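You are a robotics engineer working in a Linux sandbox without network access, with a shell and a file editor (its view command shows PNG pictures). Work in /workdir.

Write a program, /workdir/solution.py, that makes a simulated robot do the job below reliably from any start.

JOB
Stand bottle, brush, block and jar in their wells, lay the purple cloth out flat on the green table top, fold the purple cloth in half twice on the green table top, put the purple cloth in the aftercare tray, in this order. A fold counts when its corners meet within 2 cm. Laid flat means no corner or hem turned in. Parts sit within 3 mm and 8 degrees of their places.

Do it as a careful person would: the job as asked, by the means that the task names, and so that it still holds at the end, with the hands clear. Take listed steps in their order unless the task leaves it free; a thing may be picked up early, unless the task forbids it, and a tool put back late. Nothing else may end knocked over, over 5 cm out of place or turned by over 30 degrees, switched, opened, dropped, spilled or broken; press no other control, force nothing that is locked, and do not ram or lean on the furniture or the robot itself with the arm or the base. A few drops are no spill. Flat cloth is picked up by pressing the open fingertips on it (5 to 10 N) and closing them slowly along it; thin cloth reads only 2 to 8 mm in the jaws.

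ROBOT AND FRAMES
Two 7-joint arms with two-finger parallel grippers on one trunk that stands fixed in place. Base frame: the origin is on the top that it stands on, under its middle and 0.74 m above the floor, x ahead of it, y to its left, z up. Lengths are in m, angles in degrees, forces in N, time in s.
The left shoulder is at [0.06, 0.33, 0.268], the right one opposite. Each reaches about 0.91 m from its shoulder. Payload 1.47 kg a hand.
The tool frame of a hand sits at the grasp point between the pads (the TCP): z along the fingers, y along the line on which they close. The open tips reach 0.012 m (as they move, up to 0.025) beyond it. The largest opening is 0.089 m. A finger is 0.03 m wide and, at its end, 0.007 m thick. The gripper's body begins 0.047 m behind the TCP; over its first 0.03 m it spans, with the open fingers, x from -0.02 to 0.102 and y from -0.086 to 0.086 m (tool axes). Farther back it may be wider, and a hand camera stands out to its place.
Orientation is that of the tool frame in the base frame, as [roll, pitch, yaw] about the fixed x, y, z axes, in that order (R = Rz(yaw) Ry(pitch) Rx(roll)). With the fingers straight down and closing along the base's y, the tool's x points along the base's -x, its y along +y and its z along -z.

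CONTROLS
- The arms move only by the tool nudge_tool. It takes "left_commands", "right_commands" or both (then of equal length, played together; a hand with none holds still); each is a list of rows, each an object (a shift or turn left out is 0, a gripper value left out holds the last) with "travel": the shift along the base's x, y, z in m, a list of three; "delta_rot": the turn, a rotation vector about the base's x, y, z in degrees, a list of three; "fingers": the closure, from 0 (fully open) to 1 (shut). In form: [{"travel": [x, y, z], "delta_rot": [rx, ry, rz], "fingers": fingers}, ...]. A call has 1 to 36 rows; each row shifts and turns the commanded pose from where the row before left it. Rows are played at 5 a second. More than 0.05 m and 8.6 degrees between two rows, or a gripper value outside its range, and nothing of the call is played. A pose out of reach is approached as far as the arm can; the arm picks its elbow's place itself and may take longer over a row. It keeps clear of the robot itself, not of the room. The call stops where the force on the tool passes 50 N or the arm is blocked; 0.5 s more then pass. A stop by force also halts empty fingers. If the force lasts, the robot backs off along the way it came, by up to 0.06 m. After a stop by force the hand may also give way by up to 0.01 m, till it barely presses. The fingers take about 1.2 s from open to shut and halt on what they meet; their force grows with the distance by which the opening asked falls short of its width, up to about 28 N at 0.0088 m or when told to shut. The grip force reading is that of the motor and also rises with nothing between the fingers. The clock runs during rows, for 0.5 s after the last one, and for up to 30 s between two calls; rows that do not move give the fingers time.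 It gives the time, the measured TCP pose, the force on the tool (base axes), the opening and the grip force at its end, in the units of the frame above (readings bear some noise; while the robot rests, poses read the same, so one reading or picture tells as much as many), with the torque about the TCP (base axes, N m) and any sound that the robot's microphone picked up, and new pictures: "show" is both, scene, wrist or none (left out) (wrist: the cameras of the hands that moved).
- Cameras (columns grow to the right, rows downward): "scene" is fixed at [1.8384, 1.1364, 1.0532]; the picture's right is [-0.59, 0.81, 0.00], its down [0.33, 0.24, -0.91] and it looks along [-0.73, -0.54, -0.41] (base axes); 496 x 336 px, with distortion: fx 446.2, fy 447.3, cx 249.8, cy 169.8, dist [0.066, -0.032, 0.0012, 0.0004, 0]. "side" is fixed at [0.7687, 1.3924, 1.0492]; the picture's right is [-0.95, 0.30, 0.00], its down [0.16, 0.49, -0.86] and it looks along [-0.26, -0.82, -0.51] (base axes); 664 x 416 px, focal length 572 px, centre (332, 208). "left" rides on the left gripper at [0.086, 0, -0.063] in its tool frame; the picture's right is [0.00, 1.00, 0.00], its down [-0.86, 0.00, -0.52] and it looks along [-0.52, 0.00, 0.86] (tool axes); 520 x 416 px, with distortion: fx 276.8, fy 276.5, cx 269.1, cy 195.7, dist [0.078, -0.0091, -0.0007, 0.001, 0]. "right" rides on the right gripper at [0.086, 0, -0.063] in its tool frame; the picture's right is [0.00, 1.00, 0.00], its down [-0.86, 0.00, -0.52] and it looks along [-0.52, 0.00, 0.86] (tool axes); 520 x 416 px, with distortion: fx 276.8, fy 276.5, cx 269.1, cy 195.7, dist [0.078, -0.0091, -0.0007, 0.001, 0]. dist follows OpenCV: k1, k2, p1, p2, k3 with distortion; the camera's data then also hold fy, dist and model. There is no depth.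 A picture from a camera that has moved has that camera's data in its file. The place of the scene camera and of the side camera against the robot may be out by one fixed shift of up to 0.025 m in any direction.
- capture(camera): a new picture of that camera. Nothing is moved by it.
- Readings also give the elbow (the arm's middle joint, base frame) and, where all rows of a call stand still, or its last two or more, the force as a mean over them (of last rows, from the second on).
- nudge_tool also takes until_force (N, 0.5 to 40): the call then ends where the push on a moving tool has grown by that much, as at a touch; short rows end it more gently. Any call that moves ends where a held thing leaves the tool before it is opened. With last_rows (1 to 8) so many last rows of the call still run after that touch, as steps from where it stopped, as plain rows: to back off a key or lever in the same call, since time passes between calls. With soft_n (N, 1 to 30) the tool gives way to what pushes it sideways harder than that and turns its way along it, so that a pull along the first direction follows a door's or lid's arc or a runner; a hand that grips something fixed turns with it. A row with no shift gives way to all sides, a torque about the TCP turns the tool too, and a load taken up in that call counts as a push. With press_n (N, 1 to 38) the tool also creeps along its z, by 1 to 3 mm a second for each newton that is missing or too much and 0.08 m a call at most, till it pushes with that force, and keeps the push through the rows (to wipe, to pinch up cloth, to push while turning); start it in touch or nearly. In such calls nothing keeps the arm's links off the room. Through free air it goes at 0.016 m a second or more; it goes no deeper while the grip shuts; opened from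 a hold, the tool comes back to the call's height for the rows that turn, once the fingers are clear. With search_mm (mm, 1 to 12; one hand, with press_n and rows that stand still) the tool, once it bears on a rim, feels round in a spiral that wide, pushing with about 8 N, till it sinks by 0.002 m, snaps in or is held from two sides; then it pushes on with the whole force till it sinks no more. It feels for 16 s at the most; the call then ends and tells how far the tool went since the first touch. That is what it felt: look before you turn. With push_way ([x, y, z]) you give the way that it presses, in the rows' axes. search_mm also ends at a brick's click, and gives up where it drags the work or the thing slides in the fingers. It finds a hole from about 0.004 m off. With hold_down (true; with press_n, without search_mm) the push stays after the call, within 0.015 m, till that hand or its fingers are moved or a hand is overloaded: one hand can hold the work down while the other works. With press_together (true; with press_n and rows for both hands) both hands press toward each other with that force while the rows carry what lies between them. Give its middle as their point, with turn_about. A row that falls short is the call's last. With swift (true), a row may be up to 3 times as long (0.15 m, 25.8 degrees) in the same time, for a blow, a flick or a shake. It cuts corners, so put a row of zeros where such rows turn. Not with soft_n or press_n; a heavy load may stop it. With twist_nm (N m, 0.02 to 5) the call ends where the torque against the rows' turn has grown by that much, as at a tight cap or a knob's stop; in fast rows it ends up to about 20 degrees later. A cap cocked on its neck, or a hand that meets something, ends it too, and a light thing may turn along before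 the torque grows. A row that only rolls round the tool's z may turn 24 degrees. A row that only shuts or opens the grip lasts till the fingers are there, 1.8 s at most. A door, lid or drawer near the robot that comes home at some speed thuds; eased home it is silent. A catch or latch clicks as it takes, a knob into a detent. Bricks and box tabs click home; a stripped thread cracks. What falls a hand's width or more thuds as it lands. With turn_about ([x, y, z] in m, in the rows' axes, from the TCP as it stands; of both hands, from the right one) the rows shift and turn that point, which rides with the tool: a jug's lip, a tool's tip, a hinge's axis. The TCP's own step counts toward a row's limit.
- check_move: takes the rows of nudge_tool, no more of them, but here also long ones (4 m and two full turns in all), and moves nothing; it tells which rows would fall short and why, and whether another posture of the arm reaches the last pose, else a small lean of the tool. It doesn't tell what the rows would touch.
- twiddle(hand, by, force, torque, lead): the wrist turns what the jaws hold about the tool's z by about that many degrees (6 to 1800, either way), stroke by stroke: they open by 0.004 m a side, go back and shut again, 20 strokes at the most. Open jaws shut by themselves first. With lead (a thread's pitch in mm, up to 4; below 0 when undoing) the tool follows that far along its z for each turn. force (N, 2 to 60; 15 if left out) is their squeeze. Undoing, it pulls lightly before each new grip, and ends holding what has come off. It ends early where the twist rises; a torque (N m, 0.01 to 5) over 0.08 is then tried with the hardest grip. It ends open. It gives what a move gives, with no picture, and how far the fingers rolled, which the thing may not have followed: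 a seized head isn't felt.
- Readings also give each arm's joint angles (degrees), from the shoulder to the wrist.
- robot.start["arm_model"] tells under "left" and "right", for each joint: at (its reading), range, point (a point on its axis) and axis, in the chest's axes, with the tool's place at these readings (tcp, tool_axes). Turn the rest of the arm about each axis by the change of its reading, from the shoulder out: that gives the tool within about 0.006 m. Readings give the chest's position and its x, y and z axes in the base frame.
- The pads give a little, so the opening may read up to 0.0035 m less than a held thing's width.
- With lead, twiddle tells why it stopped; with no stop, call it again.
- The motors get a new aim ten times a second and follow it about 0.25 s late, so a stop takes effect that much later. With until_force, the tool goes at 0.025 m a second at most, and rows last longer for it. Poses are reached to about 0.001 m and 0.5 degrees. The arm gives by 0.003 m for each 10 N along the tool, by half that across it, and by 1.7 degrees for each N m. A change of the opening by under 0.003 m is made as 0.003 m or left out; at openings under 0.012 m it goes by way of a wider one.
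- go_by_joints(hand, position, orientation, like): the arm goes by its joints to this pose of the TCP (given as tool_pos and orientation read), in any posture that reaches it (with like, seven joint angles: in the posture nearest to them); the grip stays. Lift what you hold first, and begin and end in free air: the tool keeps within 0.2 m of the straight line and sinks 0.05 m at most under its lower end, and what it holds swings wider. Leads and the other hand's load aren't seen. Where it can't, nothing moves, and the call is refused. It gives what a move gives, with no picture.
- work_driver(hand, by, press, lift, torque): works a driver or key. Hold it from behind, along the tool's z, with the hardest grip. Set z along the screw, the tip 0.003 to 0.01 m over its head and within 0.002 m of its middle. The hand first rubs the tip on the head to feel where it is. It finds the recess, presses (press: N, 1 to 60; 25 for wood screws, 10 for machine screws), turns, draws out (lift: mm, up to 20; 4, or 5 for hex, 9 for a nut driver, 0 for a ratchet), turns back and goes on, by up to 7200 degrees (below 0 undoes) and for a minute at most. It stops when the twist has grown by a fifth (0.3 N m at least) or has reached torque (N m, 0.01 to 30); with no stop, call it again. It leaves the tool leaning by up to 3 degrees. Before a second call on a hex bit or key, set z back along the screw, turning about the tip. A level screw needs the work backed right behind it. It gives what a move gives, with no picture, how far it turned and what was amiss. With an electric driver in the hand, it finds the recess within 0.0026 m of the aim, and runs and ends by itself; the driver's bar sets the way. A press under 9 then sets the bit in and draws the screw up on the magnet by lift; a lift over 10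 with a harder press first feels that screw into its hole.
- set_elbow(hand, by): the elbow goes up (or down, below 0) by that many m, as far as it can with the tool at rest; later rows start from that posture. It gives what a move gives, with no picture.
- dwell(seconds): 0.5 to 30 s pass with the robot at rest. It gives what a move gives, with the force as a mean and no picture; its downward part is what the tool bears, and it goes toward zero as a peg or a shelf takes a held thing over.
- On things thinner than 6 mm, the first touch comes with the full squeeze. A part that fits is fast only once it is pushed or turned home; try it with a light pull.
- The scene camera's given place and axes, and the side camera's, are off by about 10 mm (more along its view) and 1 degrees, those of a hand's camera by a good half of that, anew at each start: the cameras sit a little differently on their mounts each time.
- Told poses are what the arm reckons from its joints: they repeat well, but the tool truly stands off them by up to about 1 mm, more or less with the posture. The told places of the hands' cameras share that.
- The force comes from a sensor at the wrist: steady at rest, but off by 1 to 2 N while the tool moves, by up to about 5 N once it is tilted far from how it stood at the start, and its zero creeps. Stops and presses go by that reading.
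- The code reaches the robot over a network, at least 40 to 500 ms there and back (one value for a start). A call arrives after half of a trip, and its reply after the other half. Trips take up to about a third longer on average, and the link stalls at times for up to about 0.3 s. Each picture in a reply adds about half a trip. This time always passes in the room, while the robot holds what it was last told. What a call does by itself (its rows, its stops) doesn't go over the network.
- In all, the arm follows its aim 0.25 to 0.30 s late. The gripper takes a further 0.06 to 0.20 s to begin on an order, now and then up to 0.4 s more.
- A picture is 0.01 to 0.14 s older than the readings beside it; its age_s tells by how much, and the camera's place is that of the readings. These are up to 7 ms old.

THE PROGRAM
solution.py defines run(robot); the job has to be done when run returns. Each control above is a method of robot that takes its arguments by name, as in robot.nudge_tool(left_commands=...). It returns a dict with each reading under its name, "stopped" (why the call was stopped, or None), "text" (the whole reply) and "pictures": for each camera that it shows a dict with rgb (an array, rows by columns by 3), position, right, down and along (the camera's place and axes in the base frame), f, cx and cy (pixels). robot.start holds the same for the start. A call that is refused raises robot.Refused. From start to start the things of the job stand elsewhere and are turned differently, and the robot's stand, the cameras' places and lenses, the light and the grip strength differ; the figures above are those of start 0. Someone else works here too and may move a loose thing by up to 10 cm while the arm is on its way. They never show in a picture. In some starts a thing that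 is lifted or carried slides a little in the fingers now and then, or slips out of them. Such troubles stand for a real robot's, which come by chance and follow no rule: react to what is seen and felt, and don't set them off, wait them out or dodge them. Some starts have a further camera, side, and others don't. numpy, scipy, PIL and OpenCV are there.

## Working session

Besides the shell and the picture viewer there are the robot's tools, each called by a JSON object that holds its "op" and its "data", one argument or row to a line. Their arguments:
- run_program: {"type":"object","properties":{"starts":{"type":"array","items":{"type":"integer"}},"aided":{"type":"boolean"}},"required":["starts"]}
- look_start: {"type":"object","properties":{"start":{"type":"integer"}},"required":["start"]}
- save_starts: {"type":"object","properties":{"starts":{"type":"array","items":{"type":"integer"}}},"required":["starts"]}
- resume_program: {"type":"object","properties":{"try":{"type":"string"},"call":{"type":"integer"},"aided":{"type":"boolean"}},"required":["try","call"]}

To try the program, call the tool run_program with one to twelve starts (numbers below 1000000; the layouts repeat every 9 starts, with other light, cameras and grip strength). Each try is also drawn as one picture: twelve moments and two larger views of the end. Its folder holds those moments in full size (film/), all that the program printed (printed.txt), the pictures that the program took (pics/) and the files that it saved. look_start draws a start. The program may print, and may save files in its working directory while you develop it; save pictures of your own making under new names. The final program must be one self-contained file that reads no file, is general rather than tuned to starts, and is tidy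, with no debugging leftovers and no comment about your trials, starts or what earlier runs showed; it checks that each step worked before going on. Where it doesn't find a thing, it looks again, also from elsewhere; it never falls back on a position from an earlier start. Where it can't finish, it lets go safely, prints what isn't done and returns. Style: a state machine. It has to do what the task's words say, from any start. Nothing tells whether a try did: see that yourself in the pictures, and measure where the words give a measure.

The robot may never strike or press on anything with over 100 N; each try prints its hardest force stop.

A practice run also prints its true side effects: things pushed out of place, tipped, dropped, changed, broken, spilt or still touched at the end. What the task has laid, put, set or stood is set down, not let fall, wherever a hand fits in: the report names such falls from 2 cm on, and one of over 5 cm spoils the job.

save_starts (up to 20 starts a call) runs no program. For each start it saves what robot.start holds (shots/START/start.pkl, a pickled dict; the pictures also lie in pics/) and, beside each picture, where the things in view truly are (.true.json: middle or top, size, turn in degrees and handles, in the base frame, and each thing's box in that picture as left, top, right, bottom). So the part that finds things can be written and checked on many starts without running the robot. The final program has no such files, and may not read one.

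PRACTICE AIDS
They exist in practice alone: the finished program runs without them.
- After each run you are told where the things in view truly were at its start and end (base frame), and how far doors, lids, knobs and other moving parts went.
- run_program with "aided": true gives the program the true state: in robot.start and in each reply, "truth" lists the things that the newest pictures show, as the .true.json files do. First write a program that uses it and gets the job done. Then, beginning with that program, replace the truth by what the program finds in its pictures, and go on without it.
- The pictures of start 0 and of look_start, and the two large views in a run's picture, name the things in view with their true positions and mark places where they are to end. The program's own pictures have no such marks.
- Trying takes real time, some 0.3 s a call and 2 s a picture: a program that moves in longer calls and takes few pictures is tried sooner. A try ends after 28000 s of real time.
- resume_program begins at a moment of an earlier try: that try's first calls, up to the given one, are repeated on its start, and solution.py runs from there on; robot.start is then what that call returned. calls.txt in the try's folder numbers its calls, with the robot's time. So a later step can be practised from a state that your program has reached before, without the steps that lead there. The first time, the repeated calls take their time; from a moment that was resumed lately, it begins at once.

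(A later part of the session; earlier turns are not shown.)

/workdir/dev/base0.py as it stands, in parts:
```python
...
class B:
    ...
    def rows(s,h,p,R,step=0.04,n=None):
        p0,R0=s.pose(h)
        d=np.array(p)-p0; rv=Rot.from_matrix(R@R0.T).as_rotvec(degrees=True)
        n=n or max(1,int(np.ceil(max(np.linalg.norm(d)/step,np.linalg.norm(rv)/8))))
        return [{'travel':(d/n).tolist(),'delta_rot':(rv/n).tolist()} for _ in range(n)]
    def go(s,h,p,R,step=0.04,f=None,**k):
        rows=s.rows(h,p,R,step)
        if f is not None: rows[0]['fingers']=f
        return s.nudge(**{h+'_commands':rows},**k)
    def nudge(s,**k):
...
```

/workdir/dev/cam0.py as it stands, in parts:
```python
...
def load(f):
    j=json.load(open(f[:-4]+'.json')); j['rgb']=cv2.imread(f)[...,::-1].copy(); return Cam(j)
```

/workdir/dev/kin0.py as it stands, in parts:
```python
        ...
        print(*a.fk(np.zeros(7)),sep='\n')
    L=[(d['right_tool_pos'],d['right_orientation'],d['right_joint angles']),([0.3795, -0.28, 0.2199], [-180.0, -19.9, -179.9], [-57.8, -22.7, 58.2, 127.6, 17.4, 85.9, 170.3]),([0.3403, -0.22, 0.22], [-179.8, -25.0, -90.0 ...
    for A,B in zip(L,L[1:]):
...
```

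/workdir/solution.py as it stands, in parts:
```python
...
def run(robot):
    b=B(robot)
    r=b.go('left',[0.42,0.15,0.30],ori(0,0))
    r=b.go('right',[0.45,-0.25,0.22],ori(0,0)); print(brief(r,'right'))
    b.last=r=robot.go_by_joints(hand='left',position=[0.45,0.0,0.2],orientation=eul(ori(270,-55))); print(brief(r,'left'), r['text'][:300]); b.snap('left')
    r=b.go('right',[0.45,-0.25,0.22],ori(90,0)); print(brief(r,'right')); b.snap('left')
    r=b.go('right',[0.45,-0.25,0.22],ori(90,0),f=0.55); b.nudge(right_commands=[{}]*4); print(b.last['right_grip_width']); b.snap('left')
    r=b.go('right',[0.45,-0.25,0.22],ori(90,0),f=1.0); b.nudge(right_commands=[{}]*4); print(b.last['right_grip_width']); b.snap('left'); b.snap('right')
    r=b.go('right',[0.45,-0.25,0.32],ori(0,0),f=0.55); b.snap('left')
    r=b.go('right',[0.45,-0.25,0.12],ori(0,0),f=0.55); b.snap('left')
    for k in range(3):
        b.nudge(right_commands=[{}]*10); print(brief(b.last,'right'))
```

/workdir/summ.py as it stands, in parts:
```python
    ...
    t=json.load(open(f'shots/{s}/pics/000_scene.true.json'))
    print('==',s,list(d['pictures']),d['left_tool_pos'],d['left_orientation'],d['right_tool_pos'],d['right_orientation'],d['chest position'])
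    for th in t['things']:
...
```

View /workdir/tmp/a.png

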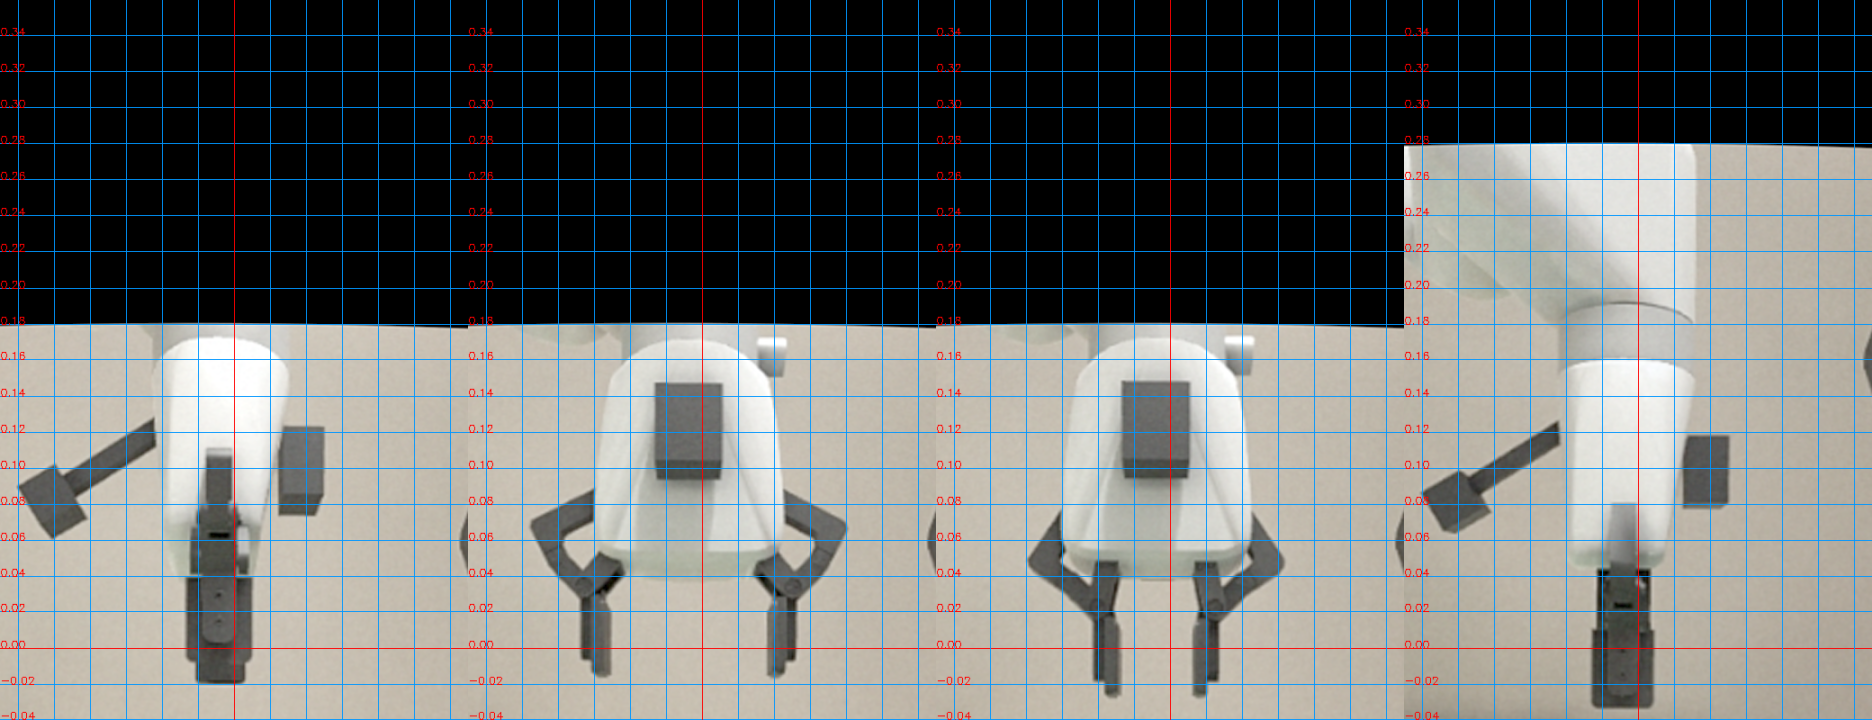

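```bash
cd /workdir; mkdir -p src; cat > src/a_head.py <<'E'
"""Stand four parts in their wells, lay the cloth flat, fold it twice and put it in the tray.

The job is a state machine (class Job).  Every state looks with the hand cameras,
acts, and names the next state; a step is left only after a picture has confirmed it.
Lengths are in metres, angles in degrees, positions in the robot's base frame.
"""
import itertools
from dataclasses import dataclass, field, replace

import cv2
import numpy as np
from scipy import ndimage, optimize
from scipy.spatial.transform import Rotation

UP = np.array([0.0, 0.0, 1.0])
HANDS = ("left", "right")

# The fixed room.
TABLE_X = (-0.17, 0.54)
TABLE_Y = (-0.52, 0.375)
BACK_WALL_X = -0.185
SIDE_WALL_Y = -0.53
MAST_RADIUS = 0.07
COLUMN_RADIUS = 0.065

# The gripper.
MAX_OPENING = 0.0888


class Trouble(Exception):
    """A step did not go as planned; the state machine decides what follows."""


# ---------------------------------------------------------------- geometry

def turn(axis, degrees):
    return Rotation.from_rotvec(np.asarray(axis, float) * degrees, degrees=True).as_matrix()


def heading(degrees):
    return np.array([np.cos(np.radians(degrees)), np.sin(np.radians(degrees)), 0.0])


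def bearing(vector):
    return float(np.degrees(np.arctan2(vector[1], vector[0])))


def wrap(degrees, period=360.0):
    return (degrees + period / 2) % period - period / 2


def unit(vector):
    return vector / np.maximum(np.linalg.norm(vector, axis=-1, keepdims=True), 1e-12)


def at_height(point, z):
    return np.array([point[0], point[1], z], float)


def hand_axes(yaw, tilt=0.0):
    """Fingers down.  The camera faces along `yaw`; `tilt` leans the wrist the same way."""
    return turn(UP, yaw) @ turn((0, 1, 0), tilt) @ np.diag([-1.0, 1.0, -1.0])


@dataclass(frozen=True, eq=False)
class Pose:
    p: np.ndarray
    R: np.ndarray

    def shifted(self, by):
        return Pose(self.p + by, self.R)

    def raised(self, dz):
        return self.shifted(dz * UP)

    def apply(self, points):
        return np.asarray(points) @ self.R.T + self.p

    def local(self, points):
        return (np.asarray(points) - self.p) @ self.R

    def __matmul__(self, other):
        return Pose(self.apply(other.p), self.R @ other.R)

    def inverse(self):
        return Pose(-self.p @ self.R, self.R.T)

    def turn_to(self, other):
        return Rotation.from_matrix(other.R @ self.R.T).as_rotvec(degrees=True)

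    def toward(self, other, share):
        return Pose(self.p + share * (other.p - self.p), turn(self.turn_to(other), share) @ self.R)


def sample_path(poses, step=0.02, step_turn=6.0):
    """The poses after the first on a polyline, at most a step apart."""
    samples = []
    for a, b in zip(poses, poses[1:]):
        size = max(np.linalg.norm(b.p - a.p) / step, np.linalg.norm(a.turn_to(b)) / step_turn)
        count = max(1, int(np.ceil(size)))
        samples += [a.toward(b, (k + 1) / count) for k in range(count)]
    return samples


@dataclass(frozen=True, eq=False)
class Box:
    """An obstacle: a box with rounded upright edges, standing on the origin of its pose."""
    pose: Pose
    size: tuple
    rounding: float = 0.0

    def distance(self, points):
        half = np.array(self.size) / 2
        over = np.abs(self.pose.local(points) - half[2] * UP) - half
        flat = over[..., :2] + self.rounding
        side = (np.linalg.norm(np.maximum(flat, 0), axis=-1) + np.minimum(flat.max(-1), 0)
                - self.rounding)
        both = np.stack([side, over[..., 2]], -1)
        return np.linalg.norm(np.maximum(both, 0), axis=-1) + np.minimum(both.max(-1), 0)


E
cat > src/b_arm.py <<'E'
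# ---------------------------------------------------------------- the arms' shape and joints

def tip_reach(opening):
    """How far the fingertips stand beyond the TCP; the linkage swings on an arc."""
    return np.sqrt(0.0547 ** 2 - (opening / 2 - 0.0095) ** 2) - 0.030


def block_points(xs, ys, zs):
    return np.array(list(itertools.product(xs, ys, zs)), float)


def finger_points(opening):
    """Points on the fingers, in the tool frame."""
    half, tip = opening / 2, tip_reach(opening)
    across = np.linspace(-0.015, 0.015, 5)
    one = np.vstack([
        block_points(across, (half, half + 0.007), (tip,)),
        block_points(across, (half, half + 0.014), tip - np.array([0.01, 0.02, 0.03, 0.04]))])
    return np.vstack([one, one * (1, -1, 1)])


def housing_points(opening):
    """Points on the knuckles, the gripper's body and its camera, in the tool frame."""
    half, tip = opening / 2, tip_reach(opening)
    knuckle = np.linspace((0, half + 0.018, tip - 0.045), (0, 0.056 + 0.7 * half, tip - 0.075), 4)
    knuckles = [(knuckle + (x, 0, 0)) * (1, side, 1) for x in (-0.01, 0.01) for side in (-1, 1)]
    return np.vstack(knuckles + [
        block_points((-0.027, 0, 0.027), np.linspace(-0.052, 0.052, 6), (-0.047,)),
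        block_points((-0.035, 0.035), (-0.05, 0, 0.05), (-0.09, -0.14)),
        block_points((-0.058,), (-0.018, 0, 0.018), (-0.08, -0.125)),
        block_points((0.075, 0.093), (-0.02, 0, 0.02), (-0.055,)),
        block_points((0.11,), (-0.02, 0, 0.02), (-0.08,))])


def hand_clearance(poses, opening, obstacles):
    """The least gap between the hand at these poses and the obstacles, table and side wall."""
    fingers = np.vstack([pose.apply(finger_points(opening)) for pose in poses])
    housing = np.vstack([pose.apply(housing_points(opening)) for pose in poses])
    points = np.vstack([fingers, housing])
    gaps = [housing[:, 2].min(), points[:, 1].min() - SIDE_WALL_Y]
    return min(gaps + [box.distance(points).min() for box in obstacles])


class Arm:
    """Forward and inverse kinematics and clearances; all methods take batches of postures."""

    RADII = np.array([0.07, 0.07, 0.07, 0.08, 0.055, 0.05, 0.05, 0.055, 0.045, 0.045,
                      0.055, 0.045, 0.03, 0.02, 0.02, 0.025])
    HAND_BALLS = np.array([[0, 0, -0.11], [0, 0, -0.05], [0.09, 0, -0.075],
                           [0, 0.055, -0.055], [0, -0.055, -0.055], [0, 0, 0]])
    FOREARM = 5

    def __init__(self, model, chest):
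        self.rest = np.array(model["at"], float)
        self.range = np.array(model["range"], float)
        self.points = chest.apply(model["point"])
        self.axes = unit(np.array(model["axis"], float) @ chest.R.T)
        tool = Rotation.from_matrix(np.array(model["tool_axes"], float).T).as_matrix()
        self.tool = chest @ Pose(np.array(model["tcp"], float), tool)
        self.cross = np.array([np.cross(np.eye(3), axis) for axis in self.axes])
        self.shoulder = self.points[0]

    def forward(self, q):
        """TCP positions, tool axes, and each joint's point and axis."""
        angles = np.radians(q - self.rest)[..., None, None]
        R, t = np.tile(np.eye(3), (len(q), 1, 1)), np.zeros((len(q), 3))
        points, axes = [], []
        for i, K in enumerate(self.cross):
            points.append(R @ self.points[i] + t)
            axes.append(R @ self.axes[i])
            R = R @ (np.eye(3) + np.sin(angles[:, i]) * K + (1 - np.cos(angles[:, i])) * (K @ K))
            t = points[-1] - R @ self.points[i]
        return R @ self.tool.p + t, R @ self.tool.R, np.stack(points, 1), np.stack(axes, 1)

    def step(self, q, goal):
        """The least joint motion toward the goal, and how far off the goal was."""
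        p, R, points, axes = self.forward(q)
        twist = Rotation.from_matrix(goal.R @ R.transpose(0, 2, 1)).as_rotvec()
        error = np.concatenate([goal.p - p, twist], 1)
        J = np.concatenate([np.cross(axes, p[:, None] - points), axes], 2)
        gram = J.transpose(0, 2, 1) @ J + 1e-5 * np.eye(6)
        dq = np.degrees(J @ np.linalg.solve(gram, error[..., None]))[..., 0]
        dq *= np.minimum(1, 25 / np.maximum(np.abs(dq).max(1, keepdims=True), 1e-9))
        return q + dq, np.linalg.norm(error, axis=1)

    def follow(self, q, poses):
        """The postures that the controller passes along the poses, and which paths hold."""
        path, held = [q], np.ones(len(q), bool)
        for pose in poses:
            for _ in range(3):
                q, error = self.step(q, pose)
            held &= (error < 0.002) & (np.abs(q - path[-1]).max(1) < 25)
            path.append(q)
        return np.stack(path, 1), held

    def postures(self, goal, count=120):
        """A spread of postures that reach the goal."""
        low, high = np.array([[-120, -70, -120, 60, -150, 0, -170],
                              [120, 70, 120, 175, 150, 140, 170]])
        q = np.random.default_rng(0).uniform(low, high, (count, 7))
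        for _ in range(40):
            q, error = self.step(q, goal)
        q = wrap(q[error < 1e-4] - self.range.mean(1)) + self.range.mean(1)
        return q[self.slack(q) > 0]

    def slack(self, q):
        return np.minimum(q - self.range[:, 0], self.range[:, 1] - q).min(-1)

    def balls(self, q):
        """Centres of the balls (radii in RADII) that cover the arm from shoulder to fingertips."""
        p, R, points, axes = self.forward(q)
        shoulder, upper, elbow, wrist, flange = (points[:, i] for i in (0, 2, 3, 4, 6))
        reach = np.sum((wrist - elbow) * axes[:, 4], 1, keepdims=True) * axes[:, 4]
        arm = [shoulder, (shoulder + upper) / 2, (upper + elbow) / 2, elbow, wrist - 0.8 * reach,
               wrist - 0.5 * reach, wrist - 0.25 * reach, wrist, flange + 0.07 * -R[:, :, 2], flange]
        hand = p[:, None] + self.HAND_BALLS @ R.transpose(0, 2, 1)
        return np.concatenate([np.stack(arm, 1), hand], 1)

    def margin(self, q, other=None):
        """The least gap to walls, mast, own column and the other arm's balls, or to a joint's end.

        Five degrees of joint travel count as a centimetre.  The hand's own gap to the side
        wall and to things on the table is left to hand_clearance.
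        """
        flat = q.reshape(-1, 7)
        c, r = self.balls(flat), self.RADII
        links = slice(0, len(r) - len(self.HAND_BALLS))
        far = slice(self.FOREARM + 1, None)
        column = c[:, far] - self.shoulder
        column[..., 2] = np.maximum(column[..., 2], 0)
        gaps = [c[..., 0] - r - BACK_WALL_X,
                c[:, links, 1] - r[links] - SIDE_WALL_Y,
                c[:, links, 2] - r[links] - 0.08,
                np.linalg.norm(c[..., :2], axis=-1) - r - MAST_RADIUS + 0.03,
                np.linalg.norm(column, axis=-1) - r[far] - COLUMN_RADIUS,
                0.002 * self.slack(flat)[:, None],
                0.002 * (flat[:, 3:4] - 25)]
        if other is not None:
            other = np.broadcast_to(other, q.shape[:-1] + other.shape[-2:]).reshape(len(flat), -1, 3)
            apart = np.linalg.norm(c[:, :, None] - other[:, None], axis=-1)
            gaps.append((apart - r[:, None] - r).min(2))
        return np.concatenate(gaps, 1).min(1).reshape(q.shape[:-1])


E
cat > tmp/t.py <<'E'
import pickle,time
exec(open('src/a_head.py').read()+open('src/b_arm.py').read())
np.set_printoptions(precision=3,suppress=True,linewidth=200)
d=pickle.load(open('shots/1/start.pkl','rb'))
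chest=Pose(np.array(d['chest position']),np.array(d['chest axes']).T)
a=Arm(d['arm_model']['right'],chest)
print(a.forward(np.array([[34.9, -18.1, -11.9, 154.4, -5.6, 43.6, -62.4]]))[0])
print(a.margin(np.array([[-4.2, -46.0, 33.2, 154.9, 1.0, 61.1, 74.1],[-33.3, -63.9, 56.5, 155.0, 49.5, 79.0, 168.1],[-52.9, -52.3, 45.8, 171.4, 41.8, 58.1, 134.2]])))
for p in [(0.197,-0.443),(0.197,-0.40),(0.197,-0.363),(0.197,-0.314),(0.28,-0.474),(0.28,-0.34),(0.176,-0.23)]:
    print(p)
    t=time.time()
    for tilt in (-30,-15,0,15,30,45):
        row=[]
        for yaw in range(0,360,30):
            g=Pose(np.array([*p,0.06]),hand_axes(yaw,tilt))
            q=a.postures(g,60)
            m=a.margin(q).max() if len(q) else -0.999
            row.append('%4d/%3d'%(m*1000,1000*hand_clearance([g],0.04,[])))
        print('%4d'%tilt,*row)
print(time.time()-t)
E
python3 tmp/t.py
```

```text
[[ 0.361 -0.201  0.12 ]]
[-0.019 -0.028  0.019]
(0.197, -0.443)
 -30    1/ 17  -12/ -6  -53/-40  -67/-48  -53/-40  -12/ -6   36/ 17   30/ 34   33/ 51   24/ 61  -26/ 51 -999/ 34
 -15   10/ 17  -15/  6   -7/-32  -14/-39   -7/-32   13/  6   15/ 17   34/ 28   36/ 47   28/ 51   -8/ 47  -20/ 28
   0   27/ 17   27/ 14   27/-18   -8/-23    4/-18   13/ 14   -4/ 17    0/ 21   27/ 27   -1/ 29    3/ 27   -4/ 21
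  15   31/ 17   29/ 26   23/  2   30/  1   14/  2    8/ 26   11/ 17  -38/  8   -7/  1  -14/ -1   -7/  1   13/  8
  30   36/ 17   46/ 34   35/ 29   25/ 31  -25/ 29 -999/ 34    4/ 17  -12/ -6  -53/-24  -67/-25  -53/-24  -12/ -6
  45   40/ 17   40/ 40   22/ 49   13/ 59  -46/ 49 -999/ 40    4/ 17  -35/-18  -92/-45 -113/-42  -92/-45  -35/-18
(0.197, -0.4)
 -30  -34/ 60    3/ 36  -10/  2  -24/ -5  -10/  2   30/ 36   31/ 60   48/ 61   19/ 61    7/ 61  -24/ 61 -999/ 61
 -15  -18/ 60   16/ 49  -13/ 10   11/  3   10/ 10   20/ 49   22/ 60   25/ 71   16/ 78   14/ 78   -8/ 78  -47/ 71
   0  -10/ 60   26/ 57   14/ 24   22/ 20   12/ 24   33/ 57   14/ 60    4/ 64   14/ 70   22/ 72   -2/ 70  -30/ 64
  15    3/ 60   35/ 69   16/ 45   14/ 44    0/ 45  -12/ 69   -3/ 60    3/ 51  -27/ 44    3/ 41    8/ 44   -8/ 51
  30   24/ 60   41/ 73   13/ 72    7/ 73  -24/ 72 -999/ 73  -34/ 60  -33/ 36  -10/ 18  -24/ 17  -10/ 18   18/ 36
  45   40/ 60   40/ 68   24/ 68    2/ 68  -23/ 68 -999/ 68  -37/ 60  -61/ 24  -49/ -2  -70/  0  -49/ -2    7/ 24
(0.197, -0.363)
 -30 -999/ 61  -12/ 61  -23/ 39   12/ 31   26/ 39   29/ 61   50/ 61   49/ 61   19/ 61   -2/ 61   -9/ 61 -999/ 61
 -15 -999/ 78   -2/ 78    0/ 47  -17/ 40    8/ 47   10/ 78   43/ 78   27/ 78   11/ 78    0/ 78    0/ 78  -45/ 78
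   0  -37/ 81    2/ 81    4/ 61    3/ 57   20/ 61   20/ 81   20/ 81   16/ 81    4/ 81    3/ 81    7/ 81  -34/ 81
  15  -18/ 78    8/ 78   11/ 78    0/ 78    0/ 78  -21/ 78  -23/ 78   -2/ 78    0/ 78    0/ 78    8/ 78  -16/ 78
  30    7/ 73   20/ 73   19/ 73   -2/ 73   -9/ 73 -999/ 73 -999/ 73  -12/ 73  -52/ 55   12/ 54   21/ 55    7/ 73
  45   35/ 68   38/ 68   24/ 68   -2/ 68  -16/ 68 -999/ 68 -999/ 68  -41/ 61  -12/ 34  -33/ 37  -12/ 34   35/ 61
(0.197, -0.314)
 -30 -999/ 61 -999/ 61   -6/ 61  -17/ 61   16/ 61   31/ 61   47/ 61   47/ 61   33/ 61    7/ 61   -8/ 61  -27/ 61
 -15  -60/ 78  -36/ 78    2/ 78   -2/ 78   14/ 78   38/ 78   40/ 78   39/ 78   26/ 78    2/ 78   -2/ 78  -12/ 78
   0  -45/ 81  -29/ 81   14/ 81   -1/ 81    5/ 81   17/ 81   17/ 81   17/ 81   14/ 81   -1/ 81    5/ 81  -10/ 81
  15  -23/ 78  -14/ 78   16/ 78    2/ 78   -2/ 78  -11/ 78  -28/ 78  -21/ 78    2/ 78   -2/ 78   14/ 78   -2/ 78
  30    2/ 73    7/ 73   23/ 73    7/ 73   -8/ 73  -56/ 73 -999/ 73 -999/ 73  -13/ 73  -12/ 73    9/ 73   13/ 73
  45   32/ 68   33/ 68   35/ 68   13/ 68  -11/ 68  -31/ 68 -999/ 68  -51/ 68  -61/ 68    0/ 68   32/ 68   34/ 68
(0.28, -0.474)
 -30    5/-14  -43/-37  -84/-71  -98/-79  -84/-71  -43/-37   11/-14   48/  3   39/ 20   50/ 31   33/ 20   26/  3
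 -15   11/-14  -17/-24  -38/-63  -45/-70  -38/-63  -17/-24   11/-14   30/ -2   44/ 16   49/ 20   44/ 16   30/ -2
   0   11/-14   10/-16   10/-49   10/-53   10/-49   10/-16   11/-14   11/ -9   11/ -3   11/ -2   11/ -3   11/ -9
  15   11/-14   30/ -4   30/-28   49/-29   38/-28   30/ -4   11/-14  -17/-22  -38/-29  -45/-32  -38/-29  -17/-22
  30   11/-14   48/  3   42/ -1   57/  0   34/ -1   11/  3    3/-14  -43/-37  -84/-55  -98/-56  -84/-55  -43/-37
  45   11/-14   40/  9   40/ 18   40/ 28   24/ 18   -1/  9    5/-14  -66/-49 -123/-76 -144/-73 -123/-76  -66/-49
(0.28, -0.34)
 -30    0/ 61    6/ 61    6/ 61   35/ 54   49/ 61   56/ 61   58/ 61   56/ 61   41/ 61   23/ 61   40/ 61   20/ 61
 -15   19/ 78   36/ 78   21/ 70   24/ 63   30/ 70   35/ 78   74/ 78   61/ 78   32/ 78   56/ 78   48/ 78   35/ 78
   0   14/ 81   56/ 81   57/ 81   51/ 80   38/ 81   45/ 81   55/ 81   38/ 81   56/ 81   55/ 81   34/ 81   51/ 81
  15   57/ 78   52/ 78   46/ 78   58/ 78   45/ 78   26/ 78   35/ 78   27/ 78   19/ 78   25/ 78   30/ 78   50/ 78
  30   52/ 73   56/ 73   39/ 73   36/ 73   36/ 73   20/ 73    0/ 73    7/ 73    8/ 73   28/ 73   41/ 73   37/ 73
  45   40/ 68   40/ 68   40/ 68   34/ 68   34/ 68   -2/ 68 -999/ 68  -46/ 68   10/ 57  -10/ 60   10/ 57   40/ 68
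(0.176, -0.23)
 -30   -9/ 61 -999/ 61 -999/ 61    4/ 61   10/ 61   33/ 61   37/ 61   34/ 61   31/ 61   45/ 61   21/ 61    7/ 61
 -15    5/ 78  -42/ 78  -31/ 78   13/ 78   11/ 78   25/ 78   45/ 78   52/ 78    6/ 78   38/ 78   19/ 78   11/ 78
   0    8/ 81  -28/ 81  -20/ 81   21/ 81   14/ 81   17/ 81   24/ 81   28/ 81   28/ 81   23/ 81   14/ 81   17/ 81
  15   16/ 78   -7/ 78   -2/ 78   25/ 78   19/ 78   11/ 78    6/ 78  -12/ 78   -8/ 78   13/ 78   11/ 78   25/ 78
  30   28/ 73   18/ 73   20/ 73   21/ 73   19/ 73    7/ 73   -9/ 73 -999/ 73 -999/ 73    4/ 73   10/ 73   33/ 73
  45   40/ 68   37/ 68   36/ 68   40/ 68   31/ 68    5/ 68  -13/ 68 -999/ 68 -999/ 68   -1/ 68   10/ 68   40/ 68
1.1483681201934814
```

```bash
cd /workdir; cat > src/c_rig.py <<'E'
# ---------------------------------------------------------------- driving the robot

class Rig:
    """The robot with its commanded poses, and moves that are checked before they are made."""

    SAFE_MARGIN = 0.02
    HIGH = 0.17

    def __init__(self, robot):
        self.robot = robot
        self.reading = robot.start
        chest = Pose(np.array(robot.start["chest position"], float),
                     np.array(robot.start["chest axes"], float).T)
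        self.arms = {h: Arm(robot.start["arm_model"][h], chest) for h in HANDS}
        self.aim = {h: self.pose(h) for h in HANDS}
        self.mount = {h: np.zeros(6) for h in HANDS}

    def pose(self, hand):
        axes = Rotation.from_euler("xyz", self.reading[hand + "_orientation"], degrees=True)
        return Pose(np.array(self.reading[hand + "_tool_pos"], float), axes.as_matrix())

    def joints(self, hand):
        return np.array([self.reading[hand + "_joint angles"]], float)

    def opening(self, hand):
        return float(self.reading[hand + "_grip_width"])

    def force(self, hand):
        return np.array(self.reading[hand + "_force"], float)

    def other_balls(self, hand):
        other = HANDS[1 - HANDS.index(hand)]
        return self.arms[other].balls(self.joints(other))[0]

    def look(self, hand):
        picture = self.robot.capture(camera=hand)["pictures"][hand]
        return View(picture, self.mount[hand], self.pose(hand), self.opening(hand))

    def play(self, rows, **options):
        """Play rows, given for each hand; return why the robot stopped early, if it did."""
        length = max(map(len, rows.values()))
        for first in range(0, length, 36):
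            chunk = {h: (r + [{}] * length)[first:min(first + 36, length)] for h, r in rows.items()}
            self.reading = self.robot.nudge_tool(
                **{h + "_commands": r for h, r in chunk.items()}, **options)
            for hand, played in chunk.items():
                aim = self.aim[hand]
                for row in played:
                    aim = Pose(aim.p + row.get("travel", 0), turn(row.get("delta_rot", 0 * UP), 1) @ aim.R)
                now = self.pose(hand)
                astray = np.linalg.norm(aim.p - now.p) > 0.008 or np.linalg.norm(aim.turn_to(now)) > 3
                self.aim[hand] = now if self.reading["stopped"] or "press_n" in options or astray else aim
            if self.reading["stopped"]:
                return self.reading["stopped"]
        return None

    def rows(self, paths, speed):
        """Rows that take the hands through their waypoints in step, easing in and out."""
        paths = {h: [self.aim[h]] + list(path) for h, path in paths.items()}
        legs = len(next(iter(paths.values()))) - 1
        rows = {h: [] for h in paths}
        for leg in range(legs):
            shifts = {h: path[leg + 1].p - path[leg].p for h, path in paths.items()}
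            turns = {h: path[leg].turn_to(path[leg + 1]) for h, path in paths.items()}
            size = max(max(np.linalg.norm(shifts[h]) / (speed / 5), np.linalg.norm(turns[h]) / 8)
                       for h in paths)
            shares = [1.0] * max(1, int(np.ceil(size)))
            if size > 1 and leg == 0:
                shares = [0.4] + shares
            if size > 1 and leg == legs - 1:
                shares = shares + [0.4]
            for share in np.array(shares) / sum(shares):
                for h in paths:
                    rows[h].append({"travel": (shifts[h] * share).tolist(),
                                    "delta_rot": (turns[h] * share).tolist()})
        return rows

    def move(self, paths, speed=0.2, openings=None, rest=0, **options):
        """Move along waypoints; a stop that was not asked for is Trouble."""
        rows = self.rows(paths, speed)
        for hand, opening in (openings or {}).items():
            rows[hand][0]["fingers"] = closure(opening)
        stop = self.play({h: r + [{}] * rest for h, r in rows.items()}, **options)
        if stop and "until_force" not in options:
            raise Trouble(stop)
        return stop

    def grip(self, openings, steps=1, rest=2, **options):
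        """Bring the fingers to these openings, in even steps."""
        rows = {h: [{"fingers": closure(w)} for w in np.linspace(self.opening(h), goal, steps + 1)[1:]]
                + [{}] * rest for h, goal in openings.items()}
        return self.play(rows, **options)

    def margin_along(self, hand, q, poses):
        """For each starting posture, the arm's least margin along the poses."""
        arm = self.arms[hand]
        path, held = arm.follow(q, sample_path(poses))
        return np.where(held, arm.margin(path, self.other_balls(hand)).min(1), -1.0)

    def best_posture(self, hand, poses):
        """The posture at the first pose from which the others are best followed, and its margin."""
        arm, now = self.arms[hand], self.joints(hand)
        continued, held = arm.follow(now, sample_path([self.aim[hand], poses[0]]))
        q = np.vstack([continued[held, -1], arm.postures(poses[0])])
        if not len(q):
            return None, -1.0
        margins = self.margin_along(hand, q, poses)
        merit = np.minimum(margins, 1.5 * self.SAFE_MARGIN) - 2e-5 * np.linalg.norm(q - now, axis=1)
        return q[merit.argmax()], float(margins[merit.argmax()])

    def travel(self, hand, goal, then=(), opening=None, obstacles=(), posture=None):
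        """Take an empty hand through free air to a pose from which `then` can be followed."""
        start = self.aim[hand]
        width = max(self.opening(hand), opening or 0)
        high = [start.raised(max(0, self.HIGH - start.p[2])), goal.raised(max(0, self.HIGH - goal.p[2]))]
        openings = None if opening is None else {hand: opening}
        if posture is None:
            posture, margin = self.best_posture(hand, [high[1], goal, *then])
        else:
            margin = self.margin_along(hand, posture[None], [high[1], goal, *then])[0]
        if margin < 0:
            raise Trouble(f"the {hand} arm has no clear posture there")
        here = self.arms[hand].margin(self.joints(hand), self.other_balls(hand))[0]
        needed = min(self.SAFE_MARGIN, margin - 0.003, here - 0.003)
        room = min(0.015, hand_clearance([start, goal], width, obstacles) - 0.002)
        for route in ([goal], high + [goal]):
            if (hand_clearance(sample_path([start, *route]), width, obstacles) > room
                    and self.margin_along(hand, self.joints(hand), [start, *route, *then])[0] > needed):
                return self.move({hand: route}, openings=openings, rest=1)
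        if start.p[2] < self.HIGH - 0.005:
            self.move({hand: high[:1]})
        self.swing(hand, high[1], posture)
        return self.move({hand: [goal]}, openings=openings, rest=1)

    def swing(self, hand, goal, posture):
        """Change posture by the joints, through an open posture where the direct way is tight."""
        arm, now = self.arms[hand], self.joints(hand)[0]

        def room(*postures):
            q = np.vstack([np.linspace(a, b, 16) for a, b in zip(postures, postures[1:])])
            p, R = arm.forward(q[2:-2])[:2]
            gap = hand_clearance(list(map(Pose, p, R)), self.opening(hand), [])
            return min(arm.margin(q[2:-2], self.other_balls(hand)).min(), gap, p[:, 2].min() - 0.12, 0.015)

        routes = [[posture]]
        if room(now, posture) < 0.015:
            stand = np.array([0.36, 0.75 * arm.shoulder[1], 0.25])
            routes += [[q, posture] for yaw in (0, 90, 180, 270)
                       for q in arm.postures(Pose(stand, hand_axes(yaw)), 30)]
        routes.sort(key=lambda r: 1e-6 * np.abs(np.diff([now, *r], axis=0)).sum() - room(now, *r))
        for route in routes[:6]:
            try:
                for q in route:
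                    p, R = arm.forward(q[None])[:2]
                    self.by_joints(hand, goal if q is posture else Pose(p[0], R[0]), q)
                return
            except self.robot.Refused:
                continue
        raise Trouble(f"the {hand} arm cannot change its posture")

    def by_joints(self, hand, goal, posture):
        angles = Rotation.from_matrix(goal.R).as_euler("xyz", degrees=True)
        self.reading = self.robot.go_by_joints(
            hand=hand, position=goal.p.tolist(), orientation=angles.tolist(), like=posture.tolist())
        self.aim[hand] = self.pose(hand)
        if self.reading["stopped"]:
            raise Trouble(self.reading["stopped"])


def closure(opening):
    return float(np.clip(1 - opening / MAX_OPENING, 0, 1))


E
cat > src/d_view.py <<'E'
# ---------------------------------------------------------------- pictures

class View:
    """A hand camera's picture.  `mount` corrects the camera's told place; it is shared and refined."""

    def __init__(self, picture, mount, tool, opening):
        self.rgb = np.asarray(picture["rgb"])
        axes = np.array([picture["right"], picture["down"], picture["along"]], float).T
        self.told = Pose(np.array(picture["position"], float), Rotation.from_matrix(axes).as_matrix())
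        self.mount, self.tool, self.opening = mount, tool, opening
        self.focal = np.array([picture["f"], picture.get("fy", picture["f"])], float)
        self.centre = np.array([picture["cx"], picture["cy"]], float)
        self.lens = np.array(picture.get("dist", [0.0] * 5), float)

    @property
    def pose(self):
        return self.told @ Pose(self.mount[:3], turn(self.mount[3:], 1))

    def project(self, points):
        local = self.pose.local(points)
        depth = np.maximum(local[..., 2], 1e-3)
        x, y = np.clip(local[..., 0] / depth, -2, 2), np.clip(local[..., 1] / depth, -2, 2)
        k1, k2, p1, p2, k3 = self.lens
        r2 = x * x + y * y
        near = np.minimum(r2, 2.0)
        gain = 1 + near * (k1 + near * (k2 + near * k3))
        bent = np.stack([x * gain + 2 * p1 * x * y + p2 * (r2 + 2 * x * x),
                         y * gain + p1 * (r2 + 2 * y * y) + 2 * p2 * x * y], -1)
        return bent * self.focal + self.centre

    def on_plane(self, pixels, z):
        """Where the rays through these pixels meet the level plane at height z."""
        matrix = np.array([[self.focal[0], 0, self.centre[0]], [0, self.focal[1], self.centre[1]], UP])
        flat = cv2.undistortPoints(np.asarray(pixels, float).reshape(-1, 1, 2), matrix, self.lens)[:, 0]
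        rays = np.c_[flat, np.ones(len(flat))] @ self.pose.R.T
        return self.pose.p + rays * ((z - self.pose.p[2]) / np.minimum(rays[:, 2], -1e-3))[:, None]


def camera_over(point, height, yaw, tilt=31.0):
    """The hand pose that puts the camera `height` above the table, looking at the point."""
    R = hand_axes(yaw, tilt)
    along = R @ unit(np.array([-0.52, 0, 0.86]))
    return Pose(at_height(point, 0) + along * height / along[2] - R @ (0.086, 0, -0.063), R)


E
cat > src/f_plan.py <<'E'
# ---------------------------------------------------------------- planning a part's transfer

@dataclass(frozen=True, eq=False)
class Transfer:
    """How the right hand takes a part from `pick` to `place`."""
    pick: Pose
    place: Pose
    width: float
    way: list = field(default_factory=list)
    posture: np.ndarray = None

    @property
    def hover(self):
        return self.pick.raised(0.065)


def grasp_on(part, yaw, tilt):
    """The hand's pose on an upright part, in the part's frame, and the part's width there."""
    R = hand_axes(yaw, tilt)
    width = part.size[1] if abs(R[1, 1]) > 0.5 else part.size[0]
    fingertip = finger_points(width)[:5].mean(0) * UP
    lowest = (finger_points(width) @ R.T)[:, 2].min()
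    pad = R @ (fingertip - 0.008 * UP)
    return Pose(np.array([-pad[0], -pad[1], part.grip_from - lowest]), R), width


def carrying_way(start, end, grasp, part, width, obstacles):
    """Waypoints from above one place to above another: low where there is room, else over the top."""
    def raised_to(pose, foot_z):
        return pose.raised(foot_z - (pose @ grasp.inverse()).apply(part.corners)[:, 2].min())

    def room(way):
        poses = sample_path(way)
        load = np.vstack([(pose @ grasp.inverse()).apply(part.corners) for pose in poses])
        return min([hand_clearance(poses, width, obstacles)] + [b.distance(load).min() for b in obstacles])

    first, last = raised_to(start, 0.04), raised_to(end, 0.04)
    enough = min(0.01, room([first, first]) - 0.001, room([last, last]) - 0.001)
    middle = first.toward(last, 0.5)
    ways = [[first, last]] + [[first, middle.shifted(reach * heading(angle)), last]
                              for reach in (0.05, 0.1) for angle in range(0, 360, 45)]
    over = [raised_to(start, 0.095), raised_to(end, 0.095)]
    return next((way for way in ways if room(way) > enough), [first, *over, last])


def plan_transfer(rig, part, pose, goal, obstacles):
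    """Choose a grasp and an arm posture that suit both where the part stands and its well."""
    options = []
    yaws = range(0, 360, 15 if part.round else 90)
    for yaw, tilt in itertools.product(yaws, (0, -15, 15, -30, 30, 42)):
        grasp, width = grasp_on(part, yaw, tilt)
        place = goal @ grasp
        place_gap = hand_clearance([place, place.raised(0.03)], width + 0.008, obstacles)
        if place_gap < 0.002:
            continue
        for spin in (0, -20, 20, -45, 45, -70, 70, -90, 90) if part.round else (0,):
            facing = Pose(pose.p, turn(UP, spin) @ goal.R) if part.round else pose
            if not part.round and facing.R[:, 0] @ goal.R[:, 0] < 0:
                facing = Pose(pose.p, turn(UP, 180) @ pose.R)
            pick = facing @ grasp
            pick_gap = hand_clearance([pick, pick.raised(0.03)], width + 0.016, obstacles)
            if pick_gap > 0.002:
                cost = (abs(tilt + 3) / 30 + abs(spin) / 120 + 60 * max(0, 0.014 - pick_gap)
                        + 150 * max(0, 0.012 - place_gap) + abs(wrap(yaw - 240)) / 400)
                options.append((cost, (yaw, tilt), grasp, Transfer(pick, place, width)))
    return choose_transfer(rig, part, options, obstacles)


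def choose_transfer(rig, part, options, obstacles):
    """The cheapest option that the arm can carry out with a margin."""
    arm, at_place, best = rig.arms["right"], {}, (np.inf, None)
    for cost, key, grasp, option in sorted(options, key=lambda entry: entry[0]):
        if key not in at_place:
            at_place[key] = np.max(arm.margin(arm.postures(option.place, 80)), initial=-1.0)
        if cost + tightness(at_place[key]) > best[0] - 0.1:
            continue
        way = carrying_way(option.pick, option.place, grasp, part, option.width, obstacles)
        above = option.hover.raised(max(0, rig.HIGH - option.hover.p[2]))
        posture, margin = rig.best_posture(
            "right", [above, option.pick, *way, option.place, option.place.raised(0.1)])
        if cost + tightness(margin) < best[0]:
            best = cost + tightness(margin), replace(option, way=way, posture=posture)
    if best[1] is None:
        raise Trouble(f"no clear way to move the {part.name}")
    return best[1]


def tightness(margin):
    return np.inf if margin < 0.002 else 100 * max(0.0, 0.025 - margin)


E
cat > src/e_things.py <<'E'
# ---------------------------------------------------------------- the things of the job

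@dataclass(frozen=True, eq=False)
class Part:
    """A part; its frame has the origin in the middle of its foot and z along its axis."""
    name: str
    size: tuple
    round: bool
    well_y: float
    grip_from: float

    @property
    def corners(self):
        x, y, z = self.size
        return block_points((-x / 2, 0, x / 2), (-y / 2, 0, y / 2), np.linspace(0, z, 4))

    def box(self, pose):
        return Box(pose, self.size, self.size[0] / 2 if self.round else 0.0)

    def seat(self, tray):
        return tray @ Pose(np.array([WELLS_X, self.well_y, TRAY_FLOOR]), np.eye(3))


PARTS = (
    Part("bottle", (0.03, 0.03, 0.079), True, -0.0675, 0.031),
    Part("brush", (0.022, 0.022, 0.076), True, -0.025, 0.036),
    Part("block", (0.03, 0.016, 0.06), False, 0.0123, 0.031),
    Part("jar", (0.041, 0.041, 0.042), True, 0.0615, 0.0275),
)

# The aftercare tray; its x axis points from the wells to the cloth's compartment.
TRAY_SIZE = (0.256, 0.192, 0.028)
TRAY_FLOOR = 0.004
WELLS_X = -0.0915


E
cat > dev/truth.py <<'E'
NAMES={'bottle':'chain wash bottle','brush':'chain brush','block':'buffing block','jar':'polish jar'}
def tr_get(truth,name):
    for t in truth:
        if t['name']==name and 'centre' in t: return t
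def tr_pose(truth,name):
    t=tr_get(truth,NAMES.get(name,name))
    if t is None: return None
    return Pose(np.array([*t['centre'][:2],t['foot_top_z'][0]]),turn(UP,t['yaw']-90))
E
cat > tmp/t.py <<'E'
import pickle,time,json,types
exec(''.join(open(f'src/{n}.py').read() for n in ['a_head','b_arm','c_rig','d_view','e_things','f_plan'])+open('dev/truth.py').read())
np.set_printoptions(precision=3,suppress=True,linewidth=200)
for s in range(9):
    d=pickle.load(open(f'shots/{s}/start.pkl','rb'));T=json.load(open(f'shots/{s}/pics/000_scene.true.json'))['things']
    rig=Rig(types.SimpleNamespace(start=d))
    rig.other_balls=lambda h:None
    tray=tr_pose(T,'aftercare tray');poses={p:tr_pose(T,p.name) for p in PARTS}
    for p in PARTS:
        t=time.time()
        ob=[Box(tray,TRAY_SIZE)]+[o.box(poses[o]) for o in PARTS if o is not p]
        try:
            tf=plan_transfer(rig,p,poses[p],p.seat(tray),ob)
            f=lambda P:(round(bearing(P.R[:,1])-90)%360,round(np.degrees(np.arcsin(P.R[2,0]))))
            print(s,p.name,f(tf.pick),f(tf.place),len(tf.way),tf.posture.round(),rig.margin_along('right',tf.posture[None],[tf.pick.raised(0.17-tf.pick.p[2]),tf.pick,*tf.way,tf.place]),'%.1fs'%(time.time()-t))
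        except Trouble as e: print(s,e)
        poses[p]=p.seat(tray)
E
python3 tmp/t.py
```

```text
0 bottle (191, -30) (191, -30) 2 [  1. -33.  26. 153.  18.  88.   3.] [0.034] 14.3s
0 brush (286, -15) (266, -15) 2 [ 18.   4.  38. 127. 164. -60. 139.] [0.022] 2.8s
0 block (280, 0) (266, 0) 2 [ -92.  -47.   77.  130. -132.  -71.   40.] [0.026] 0.3s
0 jar (236, 0) (236, 0) 2 [-113.  -49.  101.  100. -130.  -75.  101.] [0.039] 2.1s
1 bottle (179, -30) (179, -30) 2 [ -6. -34.  46. 148.  37.  88.  18.] [0.029] 25.4s
1 brush (304, 0) (284, 0) 2 [ -43.  -34.   70.  136. -143.  -62.   60.] [0.012] 4.6s
1 block (241, 0) (269, 0) 2 [-101.  -38.  102.  109. -139.  -68.  105.] [0.003] 0.3s
1 jar (239, -15) (239, -15) 2 [-128.  -56.  104.   86. -140.  -82.   97.] [0.027] 2.0s
2 bottle (283, -15) (283, -15) 2 [ 11.  17.  36. 113. 155. -64. 137.] [0.033] 3.7s
2 brush (313, -15) (268, -15) 2 [ 72.  -7. -14. 137. 160. -55. 117.] [0.03] 4.5s
2 block (293, 0) (268, 0) 2 [  97.   34.  -82.  115. -142.  -65.   66.] [0.035] 0.4s
2 jar (238, 0) (238, 0) 2 [-105.  -49.  104.   96. -131.  -76.  112.] [0.038] 2.5s
3 bottle (224, -15) (224, -15) 3 [ 10. -10.  23. 135.   1.  69. -13.] [0.029] 6.3s
3 brush (339, -15) (269, -15) 2 [ 83. -10.  -7. 141. 160. -53. 110.] [0.031] 6.7s
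3 block (251, -15) (269, -15) 2 [ -84.  -44.   86.  123. -148.  -69.   94.] [0.031] 0.5s
3 jar (239, 0) (239, 0) 2 [-116.  -50.  107.   91. -131.  -77.  106.] [0.037] 2.4s
4 bottle (219, -30) (219, -30) 3 [ 55. -15.  -8. 141.   2.  83.   8.] [0.027] 22.4s
4 brush (309, -15) (264, -15) 2 [ 72. -12. -15. 142. 159. -56. 122.] [0.032] 3.7s
4 block (261, -15) (264, -15) 2 [ 22.  12.  22. 117. 165. -64. 150.] [0.02] 0.5s
4 jar (234, 0) (234, 0) 2 [-102.  -52.   95.  104. -127.  -77.  106.] [0.035] 2.0s
5 bottle (195, -15) (195, -15) 2 [  2. -25.  37. 144.  20.  72.  10.] [0.036] 4.7s
5 brush (270, -15) (270, -15) 2 [ 23.  16.  29. 114. 162. -66. 151.] [0.027] 1.6s
5 block (89, 0) (90, 0) 2 [  80.   52.  -95.  118. -126.  -77. -125.] [0.023] 0.5s
5 jar (240, 0) (240, 0) 2 [-110.  -50.  104.   93. -130.  -77.  106.] [0.036] 2.0s
6 bottle (238, -15) (238, -15) 2 [  9. -18.  30. 141.   3.  69. -23.] [0.026] 2.4s
6 brush (288, -15) (268, -15) 2 [ 21.   6.  41. 126. 163. -61. 144.] [0.023] 2.2s
6 block (297, 0) (268, 0) 2 [ -86.  -40.   78.  130. -137.  -67.   32.] [0.023] 0.3s
6 jar (238, 0) (238, 0) 2 [ -98.  -49.   95.  106. -129.  -75.  105.] [0.039] 2.0s
7 bottle (228, -15) (228, -15) 2 [ 22. -34.   3. 155.  -4.  72. -22.] [0.029] 1.2s
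7 brush (318, -15) (273, -15) 2 [ 72.  -9.  -8. 140. 161. -55. 119.] [0.028] 3.8s
7 block (234, 15) (273, 15) 2 [-11. -37.  42. 155.  43.  48. -55.] [0.02] 0.9s
7 jar (243, 0) (243, 0) 2 [-117.  -55.  107.   82. -128.  -81.  107.] [0.028] 2.5s
8 bottle (205, -30) (205, -30) 2 [ 20. -33.  12. 155.   9.  87.   1.] [0.027] 10.7s
8 brush (310, -15) (265, -15) 2 [ -40.  -46.   59.  145. -151.  -58.   47.] [0.021] 4.8s
8 block (270, 0) (265, 0) 2 [ -85.  -49.   71.  136. -132.  -72.   48.] [0.021] 0.4s
8 jar (235, 0) (235, 0) 2 [-116.  -45.  107.   97. -135.  -73.  106.] [0.03] 2.4s
```

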